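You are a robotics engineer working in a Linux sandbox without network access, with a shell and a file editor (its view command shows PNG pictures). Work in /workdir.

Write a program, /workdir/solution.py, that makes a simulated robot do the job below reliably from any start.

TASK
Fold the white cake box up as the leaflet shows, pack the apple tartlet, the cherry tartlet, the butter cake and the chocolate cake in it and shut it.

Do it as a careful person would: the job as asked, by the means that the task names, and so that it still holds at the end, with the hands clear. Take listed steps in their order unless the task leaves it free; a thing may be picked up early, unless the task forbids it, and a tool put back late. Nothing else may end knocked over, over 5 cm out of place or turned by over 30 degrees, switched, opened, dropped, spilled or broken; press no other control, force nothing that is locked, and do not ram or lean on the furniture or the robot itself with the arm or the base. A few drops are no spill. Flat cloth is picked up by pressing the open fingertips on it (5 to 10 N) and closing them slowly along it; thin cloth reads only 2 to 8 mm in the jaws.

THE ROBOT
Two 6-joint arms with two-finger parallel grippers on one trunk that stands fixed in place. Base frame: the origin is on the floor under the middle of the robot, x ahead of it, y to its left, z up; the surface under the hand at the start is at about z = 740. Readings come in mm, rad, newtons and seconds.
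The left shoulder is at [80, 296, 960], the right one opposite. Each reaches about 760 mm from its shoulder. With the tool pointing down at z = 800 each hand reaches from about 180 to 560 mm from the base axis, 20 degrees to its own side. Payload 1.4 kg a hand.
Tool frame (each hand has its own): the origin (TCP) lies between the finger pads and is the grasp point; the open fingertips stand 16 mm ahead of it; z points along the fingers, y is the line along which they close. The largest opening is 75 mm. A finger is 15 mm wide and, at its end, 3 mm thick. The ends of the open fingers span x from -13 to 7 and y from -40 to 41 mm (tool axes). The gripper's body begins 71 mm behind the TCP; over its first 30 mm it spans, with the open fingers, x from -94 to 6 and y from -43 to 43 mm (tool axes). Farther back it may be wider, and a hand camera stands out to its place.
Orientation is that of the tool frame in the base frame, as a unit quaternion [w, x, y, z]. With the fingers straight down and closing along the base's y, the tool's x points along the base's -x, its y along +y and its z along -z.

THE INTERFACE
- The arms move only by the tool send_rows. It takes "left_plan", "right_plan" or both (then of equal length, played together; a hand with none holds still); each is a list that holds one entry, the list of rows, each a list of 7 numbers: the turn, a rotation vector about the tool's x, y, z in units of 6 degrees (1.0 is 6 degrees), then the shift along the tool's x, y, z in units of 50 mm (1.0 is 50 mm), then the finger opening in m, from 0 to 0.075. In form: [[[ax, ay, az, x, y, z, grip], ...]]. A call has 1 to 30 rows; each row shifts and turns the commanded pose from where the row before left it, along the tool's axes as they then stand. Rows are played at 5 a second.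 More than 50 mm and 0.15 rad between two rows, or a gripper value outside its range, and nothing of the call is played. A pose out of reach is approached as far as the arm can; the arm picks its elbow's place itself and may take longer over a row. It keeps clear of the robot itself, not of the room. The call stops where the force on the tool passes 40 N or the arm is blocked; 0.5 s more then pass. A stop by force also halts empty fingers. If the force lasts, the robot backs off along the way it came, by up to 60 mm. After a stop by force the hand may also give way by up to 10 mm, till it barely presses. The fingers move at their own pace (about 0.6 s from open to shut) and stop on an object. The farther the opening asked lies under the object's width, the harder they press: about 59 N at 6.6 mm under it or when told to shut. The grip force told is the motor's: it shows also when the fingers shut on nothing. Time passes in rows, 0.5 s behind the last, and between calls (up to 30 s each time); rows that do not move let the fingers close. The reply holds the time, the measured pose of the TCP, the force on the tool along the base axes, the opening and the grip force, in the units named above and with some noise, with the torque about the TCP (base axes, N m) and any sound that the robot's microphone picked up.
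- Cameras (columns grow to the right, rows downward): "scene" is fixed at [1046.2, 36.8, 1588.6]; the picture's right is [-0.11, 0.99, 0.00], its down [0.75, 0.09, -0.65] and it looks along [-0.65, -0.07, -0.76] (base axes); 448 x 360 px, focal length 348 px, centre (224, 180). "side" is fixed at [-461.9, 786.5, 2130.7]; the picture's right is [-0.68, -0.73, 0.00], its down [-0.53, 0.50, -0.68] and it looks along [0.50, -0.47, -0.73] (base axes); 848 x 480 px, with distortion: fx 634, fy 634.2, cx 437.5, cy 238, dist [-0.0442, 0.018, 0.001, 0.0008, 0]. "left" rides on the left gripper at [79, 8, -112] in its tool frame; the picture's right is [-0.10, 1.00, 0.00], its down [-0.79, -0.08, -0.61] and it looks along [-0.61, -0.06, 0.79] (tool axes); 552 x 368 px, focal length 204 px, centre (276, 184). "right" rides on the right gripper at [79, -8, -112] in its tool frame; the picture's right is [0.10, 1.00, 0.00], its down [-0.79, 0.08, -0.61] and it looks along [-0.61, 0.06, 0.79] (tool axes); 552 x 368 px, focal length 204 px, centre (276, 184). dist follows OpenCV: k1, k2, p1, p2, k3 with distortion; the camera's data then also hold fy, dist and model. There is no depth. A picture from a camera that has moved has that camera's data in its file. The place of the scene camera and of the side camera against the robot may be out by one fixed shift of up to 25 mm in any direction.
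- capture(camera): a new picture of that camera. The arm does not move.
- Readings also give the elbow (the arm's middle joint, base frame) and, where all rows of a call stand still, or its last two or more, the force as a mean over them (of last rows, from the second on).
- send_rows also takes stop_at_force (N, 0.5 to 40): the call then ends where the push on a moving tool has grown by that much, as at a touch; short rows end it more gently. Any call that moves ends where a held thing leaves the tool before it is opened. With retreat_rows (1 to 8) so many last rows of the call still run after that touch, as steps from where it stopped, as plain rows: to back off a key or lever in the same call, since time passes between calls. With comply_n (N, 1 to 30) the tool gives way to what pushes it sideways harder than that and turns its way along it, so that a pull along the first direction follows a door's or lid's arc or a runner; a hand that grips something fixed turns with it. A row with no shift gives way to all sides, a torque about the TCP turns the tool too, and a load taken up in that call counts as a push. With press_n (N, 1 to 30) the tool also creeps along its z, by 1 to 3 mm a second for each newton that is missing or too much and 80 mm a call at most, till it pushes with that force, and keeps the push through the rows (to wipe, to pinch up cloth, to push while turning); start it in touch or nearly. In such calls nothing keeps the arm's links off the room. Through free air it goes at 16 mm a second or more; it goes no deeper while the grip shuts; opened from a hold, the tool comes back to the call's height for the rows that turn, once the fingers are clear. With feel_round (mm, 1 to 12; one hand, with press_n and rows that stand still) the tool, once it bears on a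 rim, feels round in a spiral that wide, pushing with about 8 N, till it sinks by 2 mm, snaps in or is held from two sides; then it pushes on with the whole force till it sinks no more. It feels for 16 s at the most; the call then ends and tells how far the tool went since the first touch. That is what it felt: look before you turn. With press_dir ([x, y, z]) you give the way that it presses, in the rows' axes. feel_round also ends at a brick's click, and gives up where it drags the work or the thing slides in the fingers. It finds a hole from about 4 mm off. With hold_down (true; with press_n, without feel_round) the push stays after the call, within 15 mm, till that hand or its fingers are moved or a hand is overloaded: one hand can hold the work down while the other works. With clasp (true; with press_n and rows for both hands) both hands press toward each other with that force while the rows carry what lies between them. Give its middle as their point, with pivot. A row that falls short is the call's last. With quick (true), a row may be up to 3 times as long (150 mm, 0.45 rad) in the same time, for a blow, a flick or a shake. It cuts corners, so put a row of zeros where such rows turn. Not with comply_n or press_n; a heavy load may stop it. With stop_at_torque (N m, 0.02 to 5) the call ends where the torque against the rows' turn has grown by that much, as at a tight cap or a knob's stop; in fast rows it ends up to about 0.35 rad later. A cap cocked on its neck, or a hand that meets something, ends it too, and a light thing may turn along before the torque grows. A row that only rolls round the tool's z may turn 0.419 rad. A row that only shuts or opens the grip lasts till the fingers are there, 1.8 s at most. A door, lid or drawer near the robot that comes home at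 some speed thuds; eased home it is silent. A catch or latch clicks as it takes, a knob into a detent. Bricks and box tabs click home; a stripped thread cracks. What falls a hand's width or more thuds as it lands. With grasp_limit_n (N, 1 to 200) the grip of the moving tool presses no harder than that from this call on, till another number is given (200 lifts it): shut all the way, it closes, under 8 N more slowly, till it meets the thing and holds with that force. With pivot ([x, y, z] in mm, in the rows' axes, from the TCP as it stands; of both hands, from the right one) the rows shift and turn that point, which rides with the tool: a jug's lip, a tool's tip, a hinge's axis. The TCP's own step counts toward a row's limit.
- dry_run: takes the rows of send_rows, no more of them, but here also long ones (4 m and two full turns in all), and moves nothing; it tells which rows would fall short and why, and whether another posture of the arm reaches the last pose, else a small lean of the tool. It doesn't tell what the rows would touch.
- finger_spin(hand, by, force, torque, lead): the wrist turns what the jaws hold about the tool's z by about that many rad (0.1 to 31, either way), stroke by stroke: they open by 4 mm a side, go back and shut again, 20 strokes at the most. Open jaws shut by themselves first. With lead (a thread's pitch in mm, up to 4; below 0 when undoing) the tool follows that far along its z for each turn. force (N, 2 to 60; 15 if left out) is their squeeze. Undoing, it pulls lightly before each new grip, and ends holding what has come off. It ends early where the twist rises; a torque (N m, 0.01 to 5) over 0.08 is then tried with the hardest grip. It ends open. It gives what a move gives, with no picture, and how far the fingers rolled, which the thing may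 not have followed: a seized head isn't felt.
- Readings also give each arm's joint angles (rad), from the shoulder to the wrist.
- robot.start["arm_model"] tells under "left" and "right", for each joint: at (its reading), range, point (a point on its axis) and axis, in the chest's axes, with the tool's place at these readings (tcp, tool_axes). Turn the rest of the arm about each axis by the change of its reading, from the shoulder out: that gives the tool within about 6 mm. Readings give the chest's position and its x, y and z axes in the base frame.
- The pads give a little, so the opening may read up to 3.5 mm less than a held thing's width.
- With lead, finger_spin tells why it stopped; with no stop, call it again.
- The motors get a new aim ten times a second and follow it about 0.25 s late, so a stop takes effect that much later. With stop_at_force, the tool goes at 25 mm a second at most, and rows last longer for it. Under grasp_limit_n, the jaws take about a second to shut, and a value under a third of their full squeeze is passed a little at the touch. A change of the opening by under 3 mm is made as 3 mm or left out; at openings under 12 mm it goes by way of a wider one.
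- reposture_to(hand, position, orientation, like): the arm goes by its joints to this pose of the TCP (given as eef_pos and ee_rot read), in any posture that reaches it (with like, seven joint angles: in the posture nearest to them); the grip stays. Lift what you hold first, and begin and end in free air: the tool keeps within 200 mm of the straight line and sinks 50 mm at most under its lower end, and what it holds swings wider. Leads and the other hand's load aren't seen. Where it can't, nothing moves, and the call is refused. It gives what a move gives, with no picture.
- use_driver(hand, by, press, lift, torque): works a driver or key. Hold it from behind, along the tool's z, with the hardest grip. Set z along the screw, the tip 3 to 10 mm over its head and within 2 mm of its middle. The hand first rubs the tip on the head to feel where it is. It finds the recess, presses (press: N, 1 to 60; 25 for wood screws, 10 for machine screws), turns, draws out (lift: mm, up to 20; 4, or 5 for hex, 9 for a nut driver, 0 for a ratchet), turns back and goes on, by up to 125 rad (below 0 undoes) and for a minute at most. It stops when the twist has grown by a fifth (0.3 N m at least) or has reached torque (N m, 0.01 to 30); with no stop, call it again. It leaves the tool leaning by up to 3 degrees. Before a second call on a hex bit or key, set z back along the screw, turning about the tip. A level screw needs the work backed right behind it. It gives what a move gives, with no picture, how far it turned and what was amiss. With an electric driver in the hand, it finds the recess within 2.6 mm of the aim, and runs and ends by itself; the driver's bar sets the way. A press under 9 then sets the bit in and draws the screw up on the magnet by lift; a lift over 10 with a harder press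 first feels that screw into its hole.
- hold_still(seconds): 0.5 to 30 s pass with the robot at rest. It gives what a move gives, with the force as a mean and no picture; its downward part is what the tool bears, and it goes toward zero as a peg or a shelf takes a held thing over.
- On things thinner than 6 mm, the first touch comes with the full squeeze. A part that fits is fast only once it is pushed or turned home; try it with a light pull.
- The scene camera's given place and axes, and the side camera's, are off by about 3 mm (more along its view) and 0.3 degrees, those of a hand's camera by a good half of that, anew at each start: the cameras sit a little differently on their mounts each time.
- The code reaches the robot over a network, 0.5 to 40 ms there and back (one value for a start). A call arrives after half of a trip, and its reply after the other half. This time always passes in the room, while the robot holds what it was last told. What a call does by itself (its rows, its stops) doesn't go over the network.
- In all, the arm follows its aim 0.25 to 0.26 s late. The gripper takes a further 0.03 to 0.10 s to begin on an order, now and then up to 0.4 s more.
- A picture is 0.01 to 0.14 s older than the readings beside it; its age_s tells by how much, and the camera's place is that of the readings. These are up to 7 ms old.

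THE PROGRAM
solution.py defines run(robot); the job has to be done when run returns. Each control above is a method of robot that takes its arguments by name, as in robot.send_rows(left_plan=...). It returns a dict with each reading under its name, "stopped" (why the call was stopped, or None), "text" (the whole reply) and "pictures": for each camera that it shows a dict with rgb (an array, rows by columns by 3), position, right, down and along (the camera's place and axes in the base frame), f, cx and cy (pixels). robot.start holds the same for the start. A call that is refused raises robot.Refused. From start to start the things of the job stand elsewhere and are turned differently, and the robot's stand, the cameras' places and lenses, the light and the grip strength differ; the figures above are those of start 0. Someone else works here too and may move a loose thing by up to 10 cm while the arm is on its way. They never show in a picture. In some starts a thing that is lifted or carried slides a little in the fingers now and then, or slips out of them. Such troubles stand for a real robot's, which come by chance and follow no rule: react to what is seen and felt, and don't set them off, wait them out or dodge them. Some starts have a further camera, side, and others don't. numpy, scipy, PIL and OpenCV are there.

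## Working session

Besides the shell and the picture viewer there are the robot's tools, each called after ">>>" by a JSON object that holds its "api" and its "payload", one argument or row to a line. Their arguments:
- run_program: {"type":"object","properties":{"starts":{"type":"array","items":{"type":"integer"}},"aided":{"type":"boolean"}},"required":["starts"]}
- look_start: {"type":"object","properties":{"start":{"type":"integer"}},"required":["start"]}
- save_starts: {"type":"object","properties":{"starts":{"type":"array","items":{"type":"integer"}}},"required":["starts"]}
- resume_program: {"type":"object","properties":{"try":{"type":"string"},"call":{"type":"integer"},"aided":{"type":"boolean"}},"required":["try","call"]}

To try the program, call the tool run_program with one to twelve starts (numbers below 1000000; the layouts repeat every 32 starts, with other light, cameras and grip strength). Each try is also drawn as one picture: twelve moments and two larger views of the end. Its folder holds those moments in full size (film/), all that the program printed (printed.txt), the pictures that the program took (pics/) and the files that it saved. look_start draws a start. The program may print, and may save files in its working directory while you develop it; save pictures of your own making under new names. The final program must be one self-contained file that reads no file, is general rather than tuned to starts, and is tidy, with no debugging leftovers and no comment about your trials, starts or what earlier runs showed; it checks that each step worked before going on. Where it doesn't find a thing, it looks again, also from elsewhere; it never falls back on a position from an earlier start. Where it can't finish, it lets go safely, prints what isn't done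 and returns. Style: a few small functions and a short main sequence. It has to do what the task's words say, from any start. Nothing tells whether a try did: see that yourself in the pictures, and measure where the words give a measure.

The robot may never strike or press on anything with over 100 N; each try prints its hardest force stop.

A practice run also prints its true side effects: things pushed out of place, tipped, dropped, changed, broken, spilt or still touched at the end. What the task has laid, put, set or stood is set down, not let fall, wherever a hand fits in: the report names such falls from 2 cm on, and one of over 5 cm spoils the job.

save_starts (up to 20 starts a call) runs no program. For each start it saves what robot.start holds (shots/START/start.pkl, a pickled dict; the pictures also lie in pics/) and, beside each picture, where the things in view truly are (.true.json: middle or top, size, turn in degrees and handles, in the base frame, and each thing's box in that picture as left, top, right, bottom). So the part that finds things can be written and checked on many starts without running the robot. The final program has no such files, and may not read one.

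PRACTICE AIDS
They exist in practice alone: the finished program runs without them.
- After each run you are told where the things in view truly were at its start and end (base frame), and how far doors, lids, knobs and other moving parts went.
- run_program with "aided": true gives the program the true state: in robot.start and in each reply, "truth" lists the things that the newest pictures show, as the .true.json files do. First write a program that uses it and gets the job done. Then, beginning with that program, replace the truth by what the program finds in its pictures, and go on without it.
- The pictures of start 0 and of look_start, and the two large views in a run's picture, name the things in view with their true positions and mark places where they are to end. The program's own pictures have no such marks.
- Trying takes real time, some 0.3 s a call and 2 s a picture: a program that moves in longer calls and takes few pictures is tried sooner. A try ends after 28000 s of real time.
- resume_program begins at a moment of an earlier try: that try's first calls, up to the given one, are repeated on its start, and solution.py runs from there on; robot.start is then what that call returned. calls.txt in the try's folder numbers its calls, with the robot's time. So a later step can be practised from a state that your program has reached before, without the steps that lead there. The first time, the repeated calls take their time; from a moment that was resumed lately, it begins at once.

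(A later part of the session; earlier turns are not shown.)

```bash
cd /workdir; cat tools/likeval.py | head -50; f=runs/079_start2083/log.txt; awk '/STEP bend left side/,/STEP tuck right front/' $f | tail -5 | cut -c1-250;  awk '/STEP tuck left front/{n++} n==1' $f | cut -c1-250
```

```text
import os; os.environ['OMP_NUM_THREADS'] = os.environ['OPENBLAS_NUM_THREADS'] = '1'
import sys, pickle, glob; sys.path.insert(0,'/workdir'); sys.path.insert(0,'/tmp')
import numpy as np, cv2, solution as S, old_solution as O
cv2.setNumThreads(0)
from multiprocessing import Pool
def one(f):
    d = pickle.load(open(f, 'rb')); ta = S.true_angles(d['truth'])
    loose = [k for k, v in d['free'].items() if v == 8 and k in ta]
    if not loose: return
    out = []
    for M in (O, S):
        v = M.View(d['pic']); v.pose = d['C']
        a, _ = M.likeliest([v], np.eye(4), {**d['angles'], **ta}, loose)
        out.append(max(abs(a[k] - ta[k]) for k in loose))
    return f[14:], loose, out
if __name__ == '__main__':
    fs = [f for r in sys.argv[1:] for f in sorted(glob.glob(f'/workdir/runs/{r}_start*/look*.pkl'))]
    with Pool(2) as p: rows = [r for r in p.map(one, fs, 20) if r]
    e = np.array([r[2] for r in rows]); print(len(e), 'over 15:', (e > 15).sum(0), 'over 30:', (e > 30).sum(0))
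    for r in rows:
        if r[2][1] > 25: print(r[0], [S.short(k) for k in r[1]], np.round(r[2]))
 107 bent 8.9 off [ 1.3 -1.2  9.1] [ 0.4 -0.7 -0.2] F [-4.8 -2.2 12. ] w 44.8 0.1 oF [-1.   1.3 24.9] | [405. -86. 741. -67.   0.] lbe=-20.4 lfe=-20.4 ls=144.1 rbe=-4.3 rfe=-4.3 rs=83.6
 112 set off [-2.   0.1 -0.1] [-0.   0.1 -0.3] F [ 0.7  0.5 -0.9] w 45.0 0.0 oF [ 0.5 -0.3 -1. ] | [404. -86. 742. -67.   0.] lbe=-13.6 lfe=-13.6 ls=86.6 rbe=-4.3 rfe=-4.3 rs=83.6
  inspect right 25.8
  look115 88 93 205 [-0.9  0.9  1.7 -0.   0.3 -0. ] rs:90~1/84 ls:88~1/87 lfe:3~1/-14 lbe:-6~8/-14 
STEP tuck right front ear 272.5
STEP tuck left front ear 391.3
SAVED 167 at call 167
plan fold the left front ear ('left', np.float64(6.2)) ('right', np.float64(1.0))
  look170 171 172 227 [ 0.7  0.2  0.4 -0.2  0.1 -0.1] ls:91~1/86 
  look174 125 128 209 [ 1.4  0.4 -1.1  0.1  0.3  0.2] ls:91~1/86 lfe:3~1/-14 
 177 pinched off [0.8 1.1 0.7] [ 0.2 -0.1  0.3] F [-1.1 -0.4 -0.2] w 0.0 39.9 oF [-0.7  0.8 14.4] | [402.  -5. 742. -99.   0.] lfe=-13.6 ls=86.4 rbe=88.9 rfe=90.5 rs=84.1
TROUBLE missed the left front ear
  look186 268 280 318 [-2.8  1.   2.6 -0.2  0.  -0.1] ls:91~1/86 lfe:-14~1/-14 
  look188 236 238 245 [-0.6 -1.6 -1.8  0.   0.3  0. ]  
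  look192 211 244 330 [-2.1  0.4  2.   0.   0.4 -0.2] ls:91~1/86 lfe:-14~4/-14 
  look194 216 219 227 [-0.7 -0.5 -1.3  0.  -0.1 -0.1] ls:91~1/86 lfe:-14~4/-14 
survey [ 399.    -4.4 -100.1] [ 402.   -6.  742. -100.    0.] low 2 tall 2
```

```bash
cd /workdir; f=runs/079_start2317/log.txt; awk '/STEP tuck right back/{n++} n>=1 && n<=4' $f | cut -c1-250 | grep -v SAVED | head -52
```

```text
STEP tuck right back ear 401.6
plan move [457.  -1. -63.] [400.   0. -70.]
  look170 201 214 262 [ 2.3  0.3 -0.4  0.1 -0.3  0.1]  
 173 pinched off [1.6 0.1 0.1] [ 0.1  0.  -0.1] F [ 0.6 -1.1  0.5] w 2.1 52.2 oF [0.5 1.  0.5] | [463.   3. 742. -62.   0.] lfe=-7.2 ls=84.2 rbe=-30.1 rfe=91.8 rs=90.7
  look176 209 223 272 [ 5.4 -0.1 -0.7 -0.1 -0.4  0.1]  
 177 moved off [ 1.5  0.4 -0.6] [ 0.4  0.2 -0.1] F [ 0.5  2.  -1.2] w 34.0 0.1 oF [0.9 0.7 0.2] | [411.   4. 742. -70.   0.] lfe=-7.2 ls=84.1 rbe=-30.1 rfe=91.7 rs=90.6
plan fold the right back ear ('right', np.float64(26.8)) ('left', np.float64(1.0))
  look181 146 156 179 [ 0.5 -0.  -0.8 -0.1  0.3  0. ]  
RESYNC right [-0.5  0.7 -1.4  0.7 -0.1 -0.2]
  look187 131 140 196 [-0.9 -0.2 -0.9 -0.1 -0.  -0. ]  
 190 pinched off [-1.5 -0.9  2.4] [0.2 0.  0.1] F [ 1.1 -2.6 -0.2] w 2.1 51.7 oF [-1.6 -0.5 14.4] | [411.   4. 742. -70.   0.] lbe=-7.2 ls=84.1 rbe=-19.0 rfe=91.7 rs=90.3
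 192 bent off [-1.8  0.5  2.4] [ 0.8 -0.   0.1] F [ 0.4 -2.6  0.1] w 2.1 51.4 oF [-0.3 -0.4 14.9] | [411.   4. 742. -70.   0.] lbe=-7.2 ls=84.1 rbe=105.4 rfe=91.7 rs=90.9
 198 folded off [-0.1 -2.9 -3.3] [ 0.1 -0.6 -0.1] F [-0.8  1.9 -0.5] w 34.0 0.0 oF [-0.2 -2.  -0.6] | [411.   4. 742. -70.   0.] lbe=-7.2 ls=84.1 rbe=60.9 rfe=91.7 rs=90.9
  look199 225 235 314 [ 2.8  0.7  0.9  0.1 -0.  -0.1]  
TROUBLE only 61.9
STEP tuck right back ear 474.4
plan fold the right back ear ('right', np.float64(6.2)) ('left', np.float64(1.8))
  look203 138 139 188 [-1.1  1.3  1.1  0.1  0.2 -0.2]  
RESYNC right [ 0.3 -1.   2.6 -1.2 -0.   0.3]
  look209 100 106 162 [-0.1  1.8  0.  -0.   0.2 -0.1]  
 212 pinched off [ 1.8 -1.1 -4.3] [-0.3 -0.   0. ] F [-1.2  2.8  0.1] w 0.0 41.1 oF [ 0.4 -0.  14.9] | [410.   3. 742. -70.   0.] lbe=-7.2 ls=84.1 rbe=60.9 rfe=91.7 rs=91.2
TROUBLE missed the right back ear
  look223 209 220 292 [ 0.8  0.3  1.5 -0.  -0.4  0.2] rbe:62~8/61 
  look225 200 210 278 [-1.7 -0.2 -0.2 -0.1  0.2  0.1] rbe:62~8/61 
  look230 173 207 330 [-0.7  1.8  2.7 -0.   0.2  0. ] rbe:59~5/61 
  look232 127 132 236 [ 0.3 -1.3 -1.9  0.1 -0.2 -0.1] rbe:57~3/0 
survey [406.1   1.4 -70.1] [411.   4. 742. -70.   0.] low 2 tall 2
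STEP tuck right back ear 565.3
plan fold the right back ear ('right', np.float64(8.8)) ('left', np.float64(1.8))
RESYNC left [-0.3 -1.6  2.1 -0.7  0.3 -0.1]
  look238 135 137 195 [ 1.7  0.1 -2.7 -0.1  0.2 -0. ] rbe:57~3/61 
RESYNC right [ 0.  -1.6  2.  -0.9 -0.2  0. ]
  look244 103 110 146 [-1.6  0.9  0.3  0.1 -0.2  0.1] rbe:57~3/61 
SHORT row 5 (row 5: joint 4 at its end (1 is at the shoulder); short by 7.0 mm
TROUBLE an arm was stopped
RESYNC right [-0.   0.1  0.8 -1.4 -0.  -0.2]
  look257 146 179 275 [ 0.8  0.3  0.7 -0.1 -0.3  0.2] rfe:93~8/92 rbe:57~8/61 
  look259 192 210 275 [ 0.3 -0.8 -1.1  0.   0.1  0.2] ls:88~1/84 rfe:93~8/92 rbe:57~8/61 
  look264 197 209 291 [-2.2  0.8  1.9 -0.   0.4  0.1] rs:96~1/91 rfe:93~8/92 rbe:53~5/61 
  look266 130 131 235 [ 0.7 -0.4 -0.9  0.  -0.1 -0.1] rfe:93~8/92 rbe:53~3/0 
RESYNC left [ 0.8  0.   0.5 -0.3 -0.3  0.4]
survey [405.6   1.9 -70.1] [410.   4. 742. -70.   0.] low 2 tall 2
STEP tuck right back ear 657.7
plan move [406.   2. -70.] [380.   0. -70.]
  look271 79 90 243 [-0.8 -0.6 -0.3  0.1  0.1  0.1] rs:96~1/91 rfe:93~8/92 rbe:53~3/61 
 274 pinched off [-2.1  2.5 -0.4] [-0.2 -0.1  0.3] F [-0.4  0.7  1.6] w 2.1 52.1 oF [ 1.   1.  -0.2] | [410.   6. 741. -70.   0.] lbe=-7.2 lfe=-7.2 ls=85.1 rbe=60.9 rfe=91.7 rs=91.1
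  look277 84 103 281 [-2.8  0.   0.3  0.1 -0.   0.1] rs:96~1/91 rfe:93~8/92 rbe:53~3/61 
 278 moved off [-2.   1.  -0.4] [-0.3 -0.2  0.3] F [ 0.4  0.4 -1.5] w 34.0 0.1 oF [ 0.4  0.5 -1.5] | [387.   3. 742. -70.   0.] lbe=-7.2 lfe=-7.2 ls=84.3 rbe=60.9 rfe=91.6 rs=91.0
plan fold the right back ear ('right', np.float64(6.2)) ('left', np.float64(2.0))
  look280 125 129 149 [ 0.3  0.8 -0.3  0.1 -0.2  0.3] rs:96~1/91 rfe:93~8/0 rbe:53~3/61 
  look285 103 108 146 [ 0.1 -0.8 -0.6  0.  -0.   0.1] rs:96~1/91 rfe:93~8/92 rbe:53~3/61 
 288 pinched off [ 2.1  1.2 -0.6] [ 0.2 -0.2 -0.4] F [ 0.3  3.3 -0.2] w 2.1 52.0 oF [-0.6 -0.2 15.4] | [387.   3. 744. -70.   2.] lbe=-7.2 ls=84.3 rbe=102.5 rfe=91.6 rs=89.6
```

```bash
cd /workdir && wc -l src/*.py && ls tools
```

```text
   128 src/a_geo.py
    74 src/b_box.py
   164 src/c_arm.py
   179 src/d_vis.py
   111 src/dbg.py
   244 src/e_rig.py
   110 src/f_find.py
   255 src/g_plan.py
   302 src/h_fold.py
   101 src/i_pack.py
   142 src/j_shut.py
    66 src/k_main.py
  1876 total
F
L
R
S
V
X
an1.py
an2.py
an3.py
an4.py
an5.py
an6.py
b.sh
b2.sh
beam.py
bel.py
beleval.py
bends.py
cakes.py
cakeviews.py
chartall.py
chartv.py
ck.py
ckeval.py
col.py
colstats.py
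dry.py
ed.py
edges.py
feed.py
fitcol.py
fitcol2.py
fitcol3.py
fitcol4.py
fitcol5.py
fitcol6.py
geom.py
gr2.py
gr3.py
grips.py
hull.py
lever.py
likeval.py
lk.py
lows.py
m.py
map1.py
map2.py
map3.py
maps.py
mapx.py
ortho.py
pair.py
plan1.py
prys.py
r.sh
reach.py
rolls.py
sides.py
summ.py
t1.py
t2.py
t3.py
t4.py
t5.py
top.py
util.py
why.py
x.sh
```

```bash
cd /workdir && cat src/a_geo.py src/b_box.py src/c_arm.py
```

```text
import collections
import contextlib
import functools
import itertools
import re

import cv2
import numpy as np
from scipy.sparse.csgraph import dijkstra
from scipy.spatial import KDTree
from scipy.spatial.distance import cdist

# Lengths are in mm, angles in degrees (joints: rad), forces in N. Poses are 4 x 4 matrices;
# the arm's kinematics and the distances also take stacks of them.
TABLE = 740.0
X, Y, Z = EYE = np.eye(3)
DOWN = np.diag([-1.0, 1, -1])
TIP = np.array([1.0, 0, 16])


class Trouble(Exception):
    """A step did not work out."""


def rot(v):
    return cv2.Rodrigues(np.asarray(v, float))[0]


def rotvec(R):
    return cv2.Rodrigues(np.ascontiguousarray(R))[0].ravel()


def turn(axis, degrees):
    return rot(np.radians(degrees) * np.asarray(axis, float))


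def pose(p, R=EYE):
    T = np.eye(4)
    T[:3, :3], T[:3, 3] = R, p
    return T


def on_table(x, y, yaw=0):
    return pose([x, y, TABLE], turn(Z, yaw))


def swing(point, axis, degrees):
    """The motion that turns about an axis through a point."""
    R = turn(axis, degrees)
    return pose((EYE - R) @ point, R)


def inv(T):
    return pose(-T[:3, :3].T @ T[:3, 3], T[:3, :3].T)


def apply(T, points):
    return np.asarray(points) @ T[:3, :3].T + T[:3, 3]


def nudge(T, v):
    return T @ pose(v[:3], rot(np.radians(v[3:6])))


def gap(A, B):
    """The nudge that takes pose A to pose B."""
    D = inv(A) @ B
    return np.r_[D[:3, 3], np.degrees(rotvec(D[:3, :3]))]


def line(A, B, step=15.0, angle=5.0):
    d = gap(A, B)
    n = int(max(np.linalg.norm(d[:3]) / step, np.linalg.norm(d[3:]) / angle)) + 1
    return [nudge(A, d * (k + 1) / n) for k in range(n)]


def square(M):
    u, _, vt = np.linalg.svd(np.array(M, float))
    return u @ vt


def unit(v):
    return np.asarray(v, float) / np.linalg.norm(v)


def wrap(degrees):
    return (degrees + 180) % 360 - 180


def tool_at(place, R, tip=TIP):
    """The tool's pose with orientation R and its point tip at the place given."""
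    return pose(np.asarray(place, float) - R @ tip, R)


def backed(T, by):
    return T @ pose([0, 0, -by])


def block(T, low, high):
    """An obstacle: the cuboid between two corners in the frame T."""
    low, high = np.array(low, float), np.array(high, float)
    return np.c_[inv(T @ pose((low + high) / 2))[:3], (high - low) / 2]


def moved(T, balls):
    """Balls (x, y, z, radius) taken along by a pose."""
    return balls @ np.swapaxes(T * np.c_[np.ones((4, 3)), [0, 0, 0, 1]], -1, -2) + T[..., None, :, 3] * [1, 1, 1, 0]


def room(balls, blocks):
    """Least distance between balls and blocks."""
    blocks, balls = np.float32(blocks).reshape(-1, 3, 5), np.float32(balls)
    x, y, z = (np.abs(balls[..., :3] @ blocks[:, k, :3].T + blocks[:, k, 3]) - blocks[:, k, 4] for k in range(3))
    deep = np.maximum(np.maximum(x, y), z)
    far = np.sqrt(sum(np.maximum(d, 0) ** 2 for d in (x, y, z))) + np.minimum(deep, 0)
    return (far - balls[..., 3:]).min((-1, -2), initial=1e3)


def apart(balls, others):
    """Least distance between two sets of balls."""
    far = cdist(balls[..., :3].reshape(-1, 3), others[:, :3]) - others[:, 3]
    return (far.min(1, initial=1e3).reshape(balls.shape[:-1]) - balls[..., 3]).min(-1)


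def screwed(twist, angles):
    """The turns by these angles (rad) about the axis of a twist matrix."""
    angles = np.asarray(angles)[..., None, None]
    return np.eye(twist.shape[-1]) + np.sin(angles) * twist + (1 - np.cos(angles)) * (twist @ twist)
# The blank in its own frame: origin under the middle of the floor, x to the right side, y to the lid.
def mirrored(half):
    return half + [(-x, y) for x, y in half[::-1]]


def blank():
    """Each panel's parent, a point and the axis of its crease, and its outline."""
    panels = {
        'floor': (None, None, None, mirrored([(86.5, -74), (86.5, 74)])),
        'front': ('floor', -74 * Y, -X, mirrored([(86.5, -121), (86.5, -74)])),
        'top': ('front', -121 * Y, -X, mirrored([(83.5, -128), (83.5, -121)])),
        'inner': ('top', -128 * Y, -X, mirrored([(30, -171.5), (31, -174.5), (64, -174.5), (65, -171.5), (81.3, -171.5), (83.7, -128)])),
        'back': ('floor', 74 * Y, X, mirrored([(86.5, 74), (86.5, 120.7)])),
        'lid': ('back', 120.7 * Y, X, mirrored([(83, 120.7), (83, 259)])),
        'flap': ('lid', 259 * Y, X, mirrored([(77.5, 259), (66, 297.5)])),
    }
    for hand, s in SIGN.items():
        side = hand + ' side'
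        for name, parent, point, axis, outline in (
            (side, 'floor', s * 86.5 * X, -s * Y, [(86.5, -70.7), (134, -70.7), (134, 70.7), (86.5, 70.7)]),
            (hand + ' front ear', side, -70.7 * Y, -X, [(88.5, -129.5), (122, -129.5), (132, -111), (132, -70.7), (88.5, -70.7)]),
            (hand + ' back ear', side, 70.7 * Y, X, [(89, 70.7), (132, 70.7), (132, 105), (122, 124), (89, 124)]),
            (hand + ' wing', 'lid', s * 82 * X, -s * Y, [(82, 124.5), (98, 133.5), (111, 150), (121.5, 170), (121.5, 237), (82, 252)]),
        ):
            panels[name] = parent, point, axis, [(s * x, y) for x, y in outline][::s]
    return panels


SIGN = {'right': 1, 'left': -1}
OPPOSITE = {'right': 'left', 'left': 'right'}
PANELS = blank()
SIDES, WINGS = ([f'{hand} {kind}' for hand in SIGN] for kind in ('side', 'wing'))
SLOTS = [[(s * 47.5 + a, -67 + b) for a, b in ((-18.3, -2.2), (-18.3, 2.2), (18.3, 2.2), (18.3, -2.2))] for s in (1, -1)]
SKIN = 1.5
MOVES = 'dx', 'dy', 'lift', 'spin', 'roll', 'pitch'


def panel_poses(box, state):
    """A state holds the creases' angles, and how the floor is moved from its place: dx, dy, lift, spin, roll (right end up), pitch (back end up)."""
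    dx, dy, lift, spin, roll, pitch = (state.get(key, 0) for key in MOVES)
    poses = {'floor': box @ pose([dx, dy, lift + SKIN], turn(Z, spin)) @ swing(-86.5 * np.sign(roll) * X, -Y, roll) @ swing(-74 * np.sign(pitch) * Y, X, pitch)}
    for name, (parent, point, axis, _) in PANELS.items():
        if parent:
            poses[name] = poses[parent] @ swing(point, axis, state.get(name, 0))
    return poses


def sweep(*stops, step=5.0):
    """The states on the way through the stops; each stop names only what changes."""
    states = [stops[0]]
    for stop in stops[1:]:
        last = states[-1]
        change = {key: stop[key] - last.get(key, 0) for key in stop}
        n = int(max(abs(by) / (3 if key in MOVES[:3] else 1) for key, by in change.items()) / step) + 1
        states += [{**last, **{key: stop[key] - by * (n - 1 - k) / n for key, by in change.items()}} for k in range(n)]
    return states


def bricks():
    """The panels as blocks in the flat blank. A wing tapers, so it takes three."""
    for name, (_, point, _, outline) in PANELS.items():
        s = np.sign(outline[0][0])
        for corners in [[(s * 82, a), (s * x, b)] for x, a, b in ((94, 127, 250), (107, 138, 245), (121.5, 160, 240))] if 'wing' in name else [outline]:
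            yield name, block(np.eye(4), [*np.min(corners, 0), -SKIN], [*np.max(corners, 0), SKIN])


BRICK_NAMES, BRICKS = (np.array(column) for column in zip(*bricks()))


def panel_blocks(box, angles):
    poses = {name: inv(T) for name, T in panel_poses(box, angles).items()}
    return np.dstack([BRICKS[:, :, :4] @ [poses[name] for name in BRICK_NAMES], BRICKS[:, :, 4]])


def finger_balls():
    balls = []
    for h, thick in ((1, 2.2), (8, 3.7), (16, 5.4), (25, 7.3), (35, 9.5), (47, 15), (60, 23), (72, 28)):
        for x in np.linspace(6 - thick / 2, min(-4 - h, 30 - 1.6 * h) + thick / 2, 2 + h // 14):
            balls += [(x, s * thick / 2, 16 - h, thick / 2) for s in (1, -1)]
    return np.array(balls)


FINGERS = finger_balls()
HAND = np.array([(79, 0, -112, 24), (42, 0, -115, 12), (12, 0, -115, 12), (-44, -38, -125, 27), (-44, 38, -125, 27), (-44, 0, -140, 34)]
                + [(x, y, -82, 17) for x in (-78, -44, -10) for y in (-28, 0, 28)], float)
JAWS = np.array([(x, s * y, z, 12) for s in (1, -1) for x, y, z in ((-86, 52, -56), (-45, 52, -42), (-4, 56, -52), (-5, 44, 8))], float)
# The links' balls: how far along the link from its joint, how far out from it, radius.
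LINKS = {3: np.array([(70, 0, 34), (60, 70, 34), (83, 72, 34), (0, 0, 48)]),
         2: np.array([(213, 11, 39), (156, 27, 33), (100, 35, 38), (28, 44, 79)]),
         1: np.array([(along, 0, 42) for along in (200, 150, 100, 50, 0)])}
NO_LOAD = np.zeros((0, 4))
STAND = [block(np.eye(4), (-90, -430, 790), (165, 430, 851)), block(np.eye(4), (-120, -80, 0), (60, 80, 1600))]


class Arm:
    """One arm: its kinematics, how far it truly is from its readings, and the rows that steer it."""

    # The unknown errors: joint offsets, sag per N m, play of the wrist, gain of two joints, base pose,
    # camera mount, and what is left over at a single picture.
    SPREAD = np.r_[1, 1.5, 1.5, 2.5, 2.5, 4, 0.07, 0.1, 0.3, 0.4, 0.3, 1.0, 0.5, 4, 4, 4, 0.6, 1, 0.3, np.repeat([1.7, 0.2, 0.9, 0.2], 3)]
    TYPICAL = np.r_[np.zeros(6), 0.03, 0.05, 0.5, 0.5, 0.25, np.zeros(20)]
    STIFFNESS = np.array([80, 80, 80, 10, 10, 10])
    MASS = np.array([0, 1.5, 1.0, 0.47, 0.37, 0.55])
    FRICTION = np.radians([0.18, 0.7, 0.5, 0.33, 0.38, 0.42])
    DROOP = np.radians([0, 0.3, -0.3, 0, 0, 0])

    def __init__(self, start, name):
        model = start['arm_model'][name]
        self.name = name
        self.used = [i for i, a in enumerate(model['axis']) if np.any(a)]
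        chest = pose(start['chest position'], square(start['chest axes']).T)
        self.at, self.range, point, axis = (np.array(model[k], float)[self.used] for k in ('at', 'range', 'point', 'axis'))
        self.point, self.axis = apply(chest, point), np.array([chest[:3, :3] @ unit(a) for a in axis])
        self.point[4] = self.point[5] + self.axis[5] * (self.axis[5] @ (self.point[4] - self.point[5]))
        self.tool = chest @ pose(model['tcp'], square(model['tool_axes']).T)
        self.twist = np.array([np.r_[np.c_[np.cross(EYE, a), np.cross(p, a)], np.zeros((1, 4))] for p, a in zip(self.point, self.axis)])
        self.shells = {joint: np.c_[self.point[joint] + link[:, :2] @ [along, np.cross(along, self.axis[joint])], link[:, 2]]
                       for joint, link in LINKS.items() for along in [unit(self.point[joint + 1] - self.point[joint])]}
        self.errors = self.TYPICAL.copy()
        self.hear(start)
        self.rebase()
        self.grip, self.load = self.width, NO_LOAD

    def links(self, q):
        """How each link has moved from where the model has it."""
        return list(itertools.accumulate(np.moveaxis(screwed(self.twist, q - self.at), -3, 0), np.matmul))

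    def chain(self, q):
        """The tool's pose as it is read."""
        return self.links(q)[5] @ self.tool

    def solve(self, T):
        """The joint angles for a pose, not checked against their ranges."""
        (across, bend, roll), hats = self.axis[[1, 4, 5]], self.twist[:, :3, :3]
        out, M = hats[1] @ Z, T @ inv(self.tool)
        flat = lambda v: v @ out + 1j * v[..., 2]
        wrist = M[..., :3, :] @ np.r_[self.point[4], 1] - self.point[0]
        yaw = np.arctan2(wrist @ across, wrist @ out) * self.axis[0, 2]
        back = screwed(hats[0], -yaw)
        R = back @ M[..., :3, :3]
        tilt = (np.arccos(roll @ across) - np.arccos(np.clip(R @ roll @ across, -1, 1))) * np.sign(hats[4] @ roll @ across)
        pitch = np.angle(flat(screwed(hats[4], tilt) @ roll) / flat(R @ roll))
        rest = screwed(hats[4], -tilt) @ screwed(hats[1], -pitch) @ R @ bend
        spin = np.arctan2(rest @ hats[4].T @ roll, rest @ bend)
        shoulder, upper, fore, last = flat(np.diff(self.point[:5], axis=0))
        reach = flat((back @ wrist[..., None])[..., 0]) - shoulder - last * np.exp(-1j * pitch)
        fold = np.arccos(np.clip((abs(reach) ** 2 - abs(upper) ** 2 - abs(fore) ** 2) / (2 * abs(upper * fore)), -1, 1)) + np.angle(fore / upper)
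        lift = np.angle((upper + fore * np.exp(-1j * fold)) / reach)
        return np.angle(np.exp(1j * (self.at + np.stack([yaw, lift, fold, pitch - lift - fold, tilt, spin], -1))))

    def slack(self, q):
        """Degrees left to the nearest joint limit. A stretched elbow counts as one, since the readings of pose and force go astray there."""
        return np.degrees(np.minimum(np.minimum(q - self.range[:, 0], self.range[:, 1] - q).min(-1), 0.6 * (q[..., 2] - 0.6)))

    def levers(self, q, masses, way):
        """The torque on each joint, in N m, of forces along one direction at points (x, y, z, 1) times their size that ride on the links."""
        links = np.stack(self.links(q), -3)
        beyond = np.flip(np.cumsum(np.flip(links @ masses[..., None], -3), -3), -3)
        R, local = links[..., :3, :3], beyond[..., :3, :] - links[..., :3, 3:] * beyond[..., 3:, :]
        speeds = self.twist[:, :3, :3] @ (np.swapaxes(R, -1, -2) @ local) + self.twist[:, :3, 3:] * beyond[..., 3:, :]
        return ((R @ speeds)[..., 0] @ np.asarray(way)[..., None])[..., 0] / 1000

    def bend(self, q, x):
        """How far the joints truly are from their readings q, given the errors x."""
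        middles = np.r_[(self.point[:-1] + self.point[1:]) / 2, [apply(self.tool, [-40, 0, -100])]]
        load = self.levers(q, self.MASS[:, None] * np.c_[middles, np.ones(6)], -9.81 * Z)
        d = x[:6] + np.r_[0, x[6:10], 0] * load + np.r_[x[11], 0, 0, 0, x[12], 0] * (q - [0.5, 0, 0, 0, 1.57, 0])
        d[..., 3] += x[10] * np.tanh(load[..., 3] / 0.05)
        return np.radians(d)

    def base(self, x):
        return nudge(pose(self.point[0]), x[13:19]) @ pose(-self.point[0])

    def true(self, q=None, x=None):
        """Where the tool truly is at the readings q."""
        q, x = self.q if q is None else q, self.errors if x is None else x
        return nudge(self.base(x) @ self.chain(q + self.bend(q, x)), x[25:31])

    def joints(self, T):
        """The readings at which the tool truly is at T."""
        x = self.errors
        real = self.solve(inv(self.base(x)) @ T @ inv(nudge(np.eye(4), x[25:31])))
        return real - self.bend(real, x)

    def balls(self, q, width, T=None):
        """As balls: the fingers with their load, the hand, the links, and all with the room that the robot keeps for open fingers."""
        T, links = self.true(q) if T is None else T, self.links(q)
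        fingers = np.r_[FINGERS + np.outer(np.sign(FINGERS[:, 1]), [0, width / 2, 0, 0]), self.load]
        hand, rest = moved(T, HAND), np.concatenate([moved(links[joint], shell) for joint, shell in self.shells.items()], -2)
        return moved(T, fingers), hand, rest, np.concatenate([moved(T, JAWS), hand, rest], -2)

    def leaning(self, place, lean, yaw, way=0):
        """The orientation for fingers at a place, turned by yaw, that lean toward the arm's base or by way beside it."""
        away = np.degrees(np.arctan2(*(place - self.point[0])[1::-1]))
        return turn(turn(Z, away + way) @ Y, -lean) @ turn(Z, away + yaw) @ DOWN

    def hear(self, reply):
        w, *v = reply[self.name + '_ee_rot']
        self.read = pose(reply[self.name + '_eef_pos'], rot(2 * np.arctan2(np.linalg.norm(v), w) * unit(v)))
        self.q = (np.array(reply[self.name + '_joint angles'])[self.used] + self.solve(self.read)) / 2
        self.width, self.force = reply[self.name + '_width'], np.array(reply[self.name + '_force'])

    def rebase(self):
        self.sent, self.aim, self.beyond, self.lead = self.read, self.q, self.q, np.zeros(6)

    def settle(self):
        """In free air: if the joints are not where they were sent, work out again what the robot was last told."""
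        astray = np.any(np.abs(self.q - self.aim) > 2 * self.FRICTION + 0.006)
        if astray:
            self.sent = self.chain(self.q + self.lead * self.FRICTION - self.DROOP)
        return astray

    def give(self, q, push):
        """How far the joints must be sent beyond q for the tips to push as asked."""
        return self.levers(q, np.outer(np.arange(6) == 5, [*apply(self.tool, TIP), 1]), push) / self.STIFFNESS

    def lag(self, way):
        """The push along a direction that the tips lack to reach their aim."""
        give = self.give(self.q, way)
        return (give * self.STIFFNESS) @ (self.aim - self.q) / (give ** 2 @ self.STIFFNESS)

    def strength(self, q, way):
        """The hardest push along a direction for which the robot does not yet take the arm for blocked."""
        give = self.give(q, way)
        change = self.chain(q + give) - self.chain(q)
        return np.min([0.17 / np.abs(give).max(-1), 135 / np.linalg.norm(change[..., 3], axis=-1), 0.4 / np.linalg.norm(change[..., :3], axis=(-1, -2))], 0)

    def row(self, q, grip, push):
        """The row that takes the joints to q. It leads them by what friction holds back and by the push."""
        q = np.clip(q, *self.range.T)
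        self.lead = np.clip(self.lead + (q - self.aim) / 0.006, -1, 1)
        self.aim, self.beyond, self.grip = q, q + self.give(q, push), grip
        d = gap(self.sent, self.chain(np.clip(self.beyond + self.lead * self.FRICTION - self.DROOP, *self.range.T)))
        d /= max(1, np.linalg.norm(d[:3]) / 49, np.linalg.norm(d[3:]) / 8.5)
        self.sent = nudge(self.sent, d)
        return [*map(float, d[3:] / 6), *map(float, d[:3] / 50), float(np.clip(grip, 0, 75) / 1000)]
```

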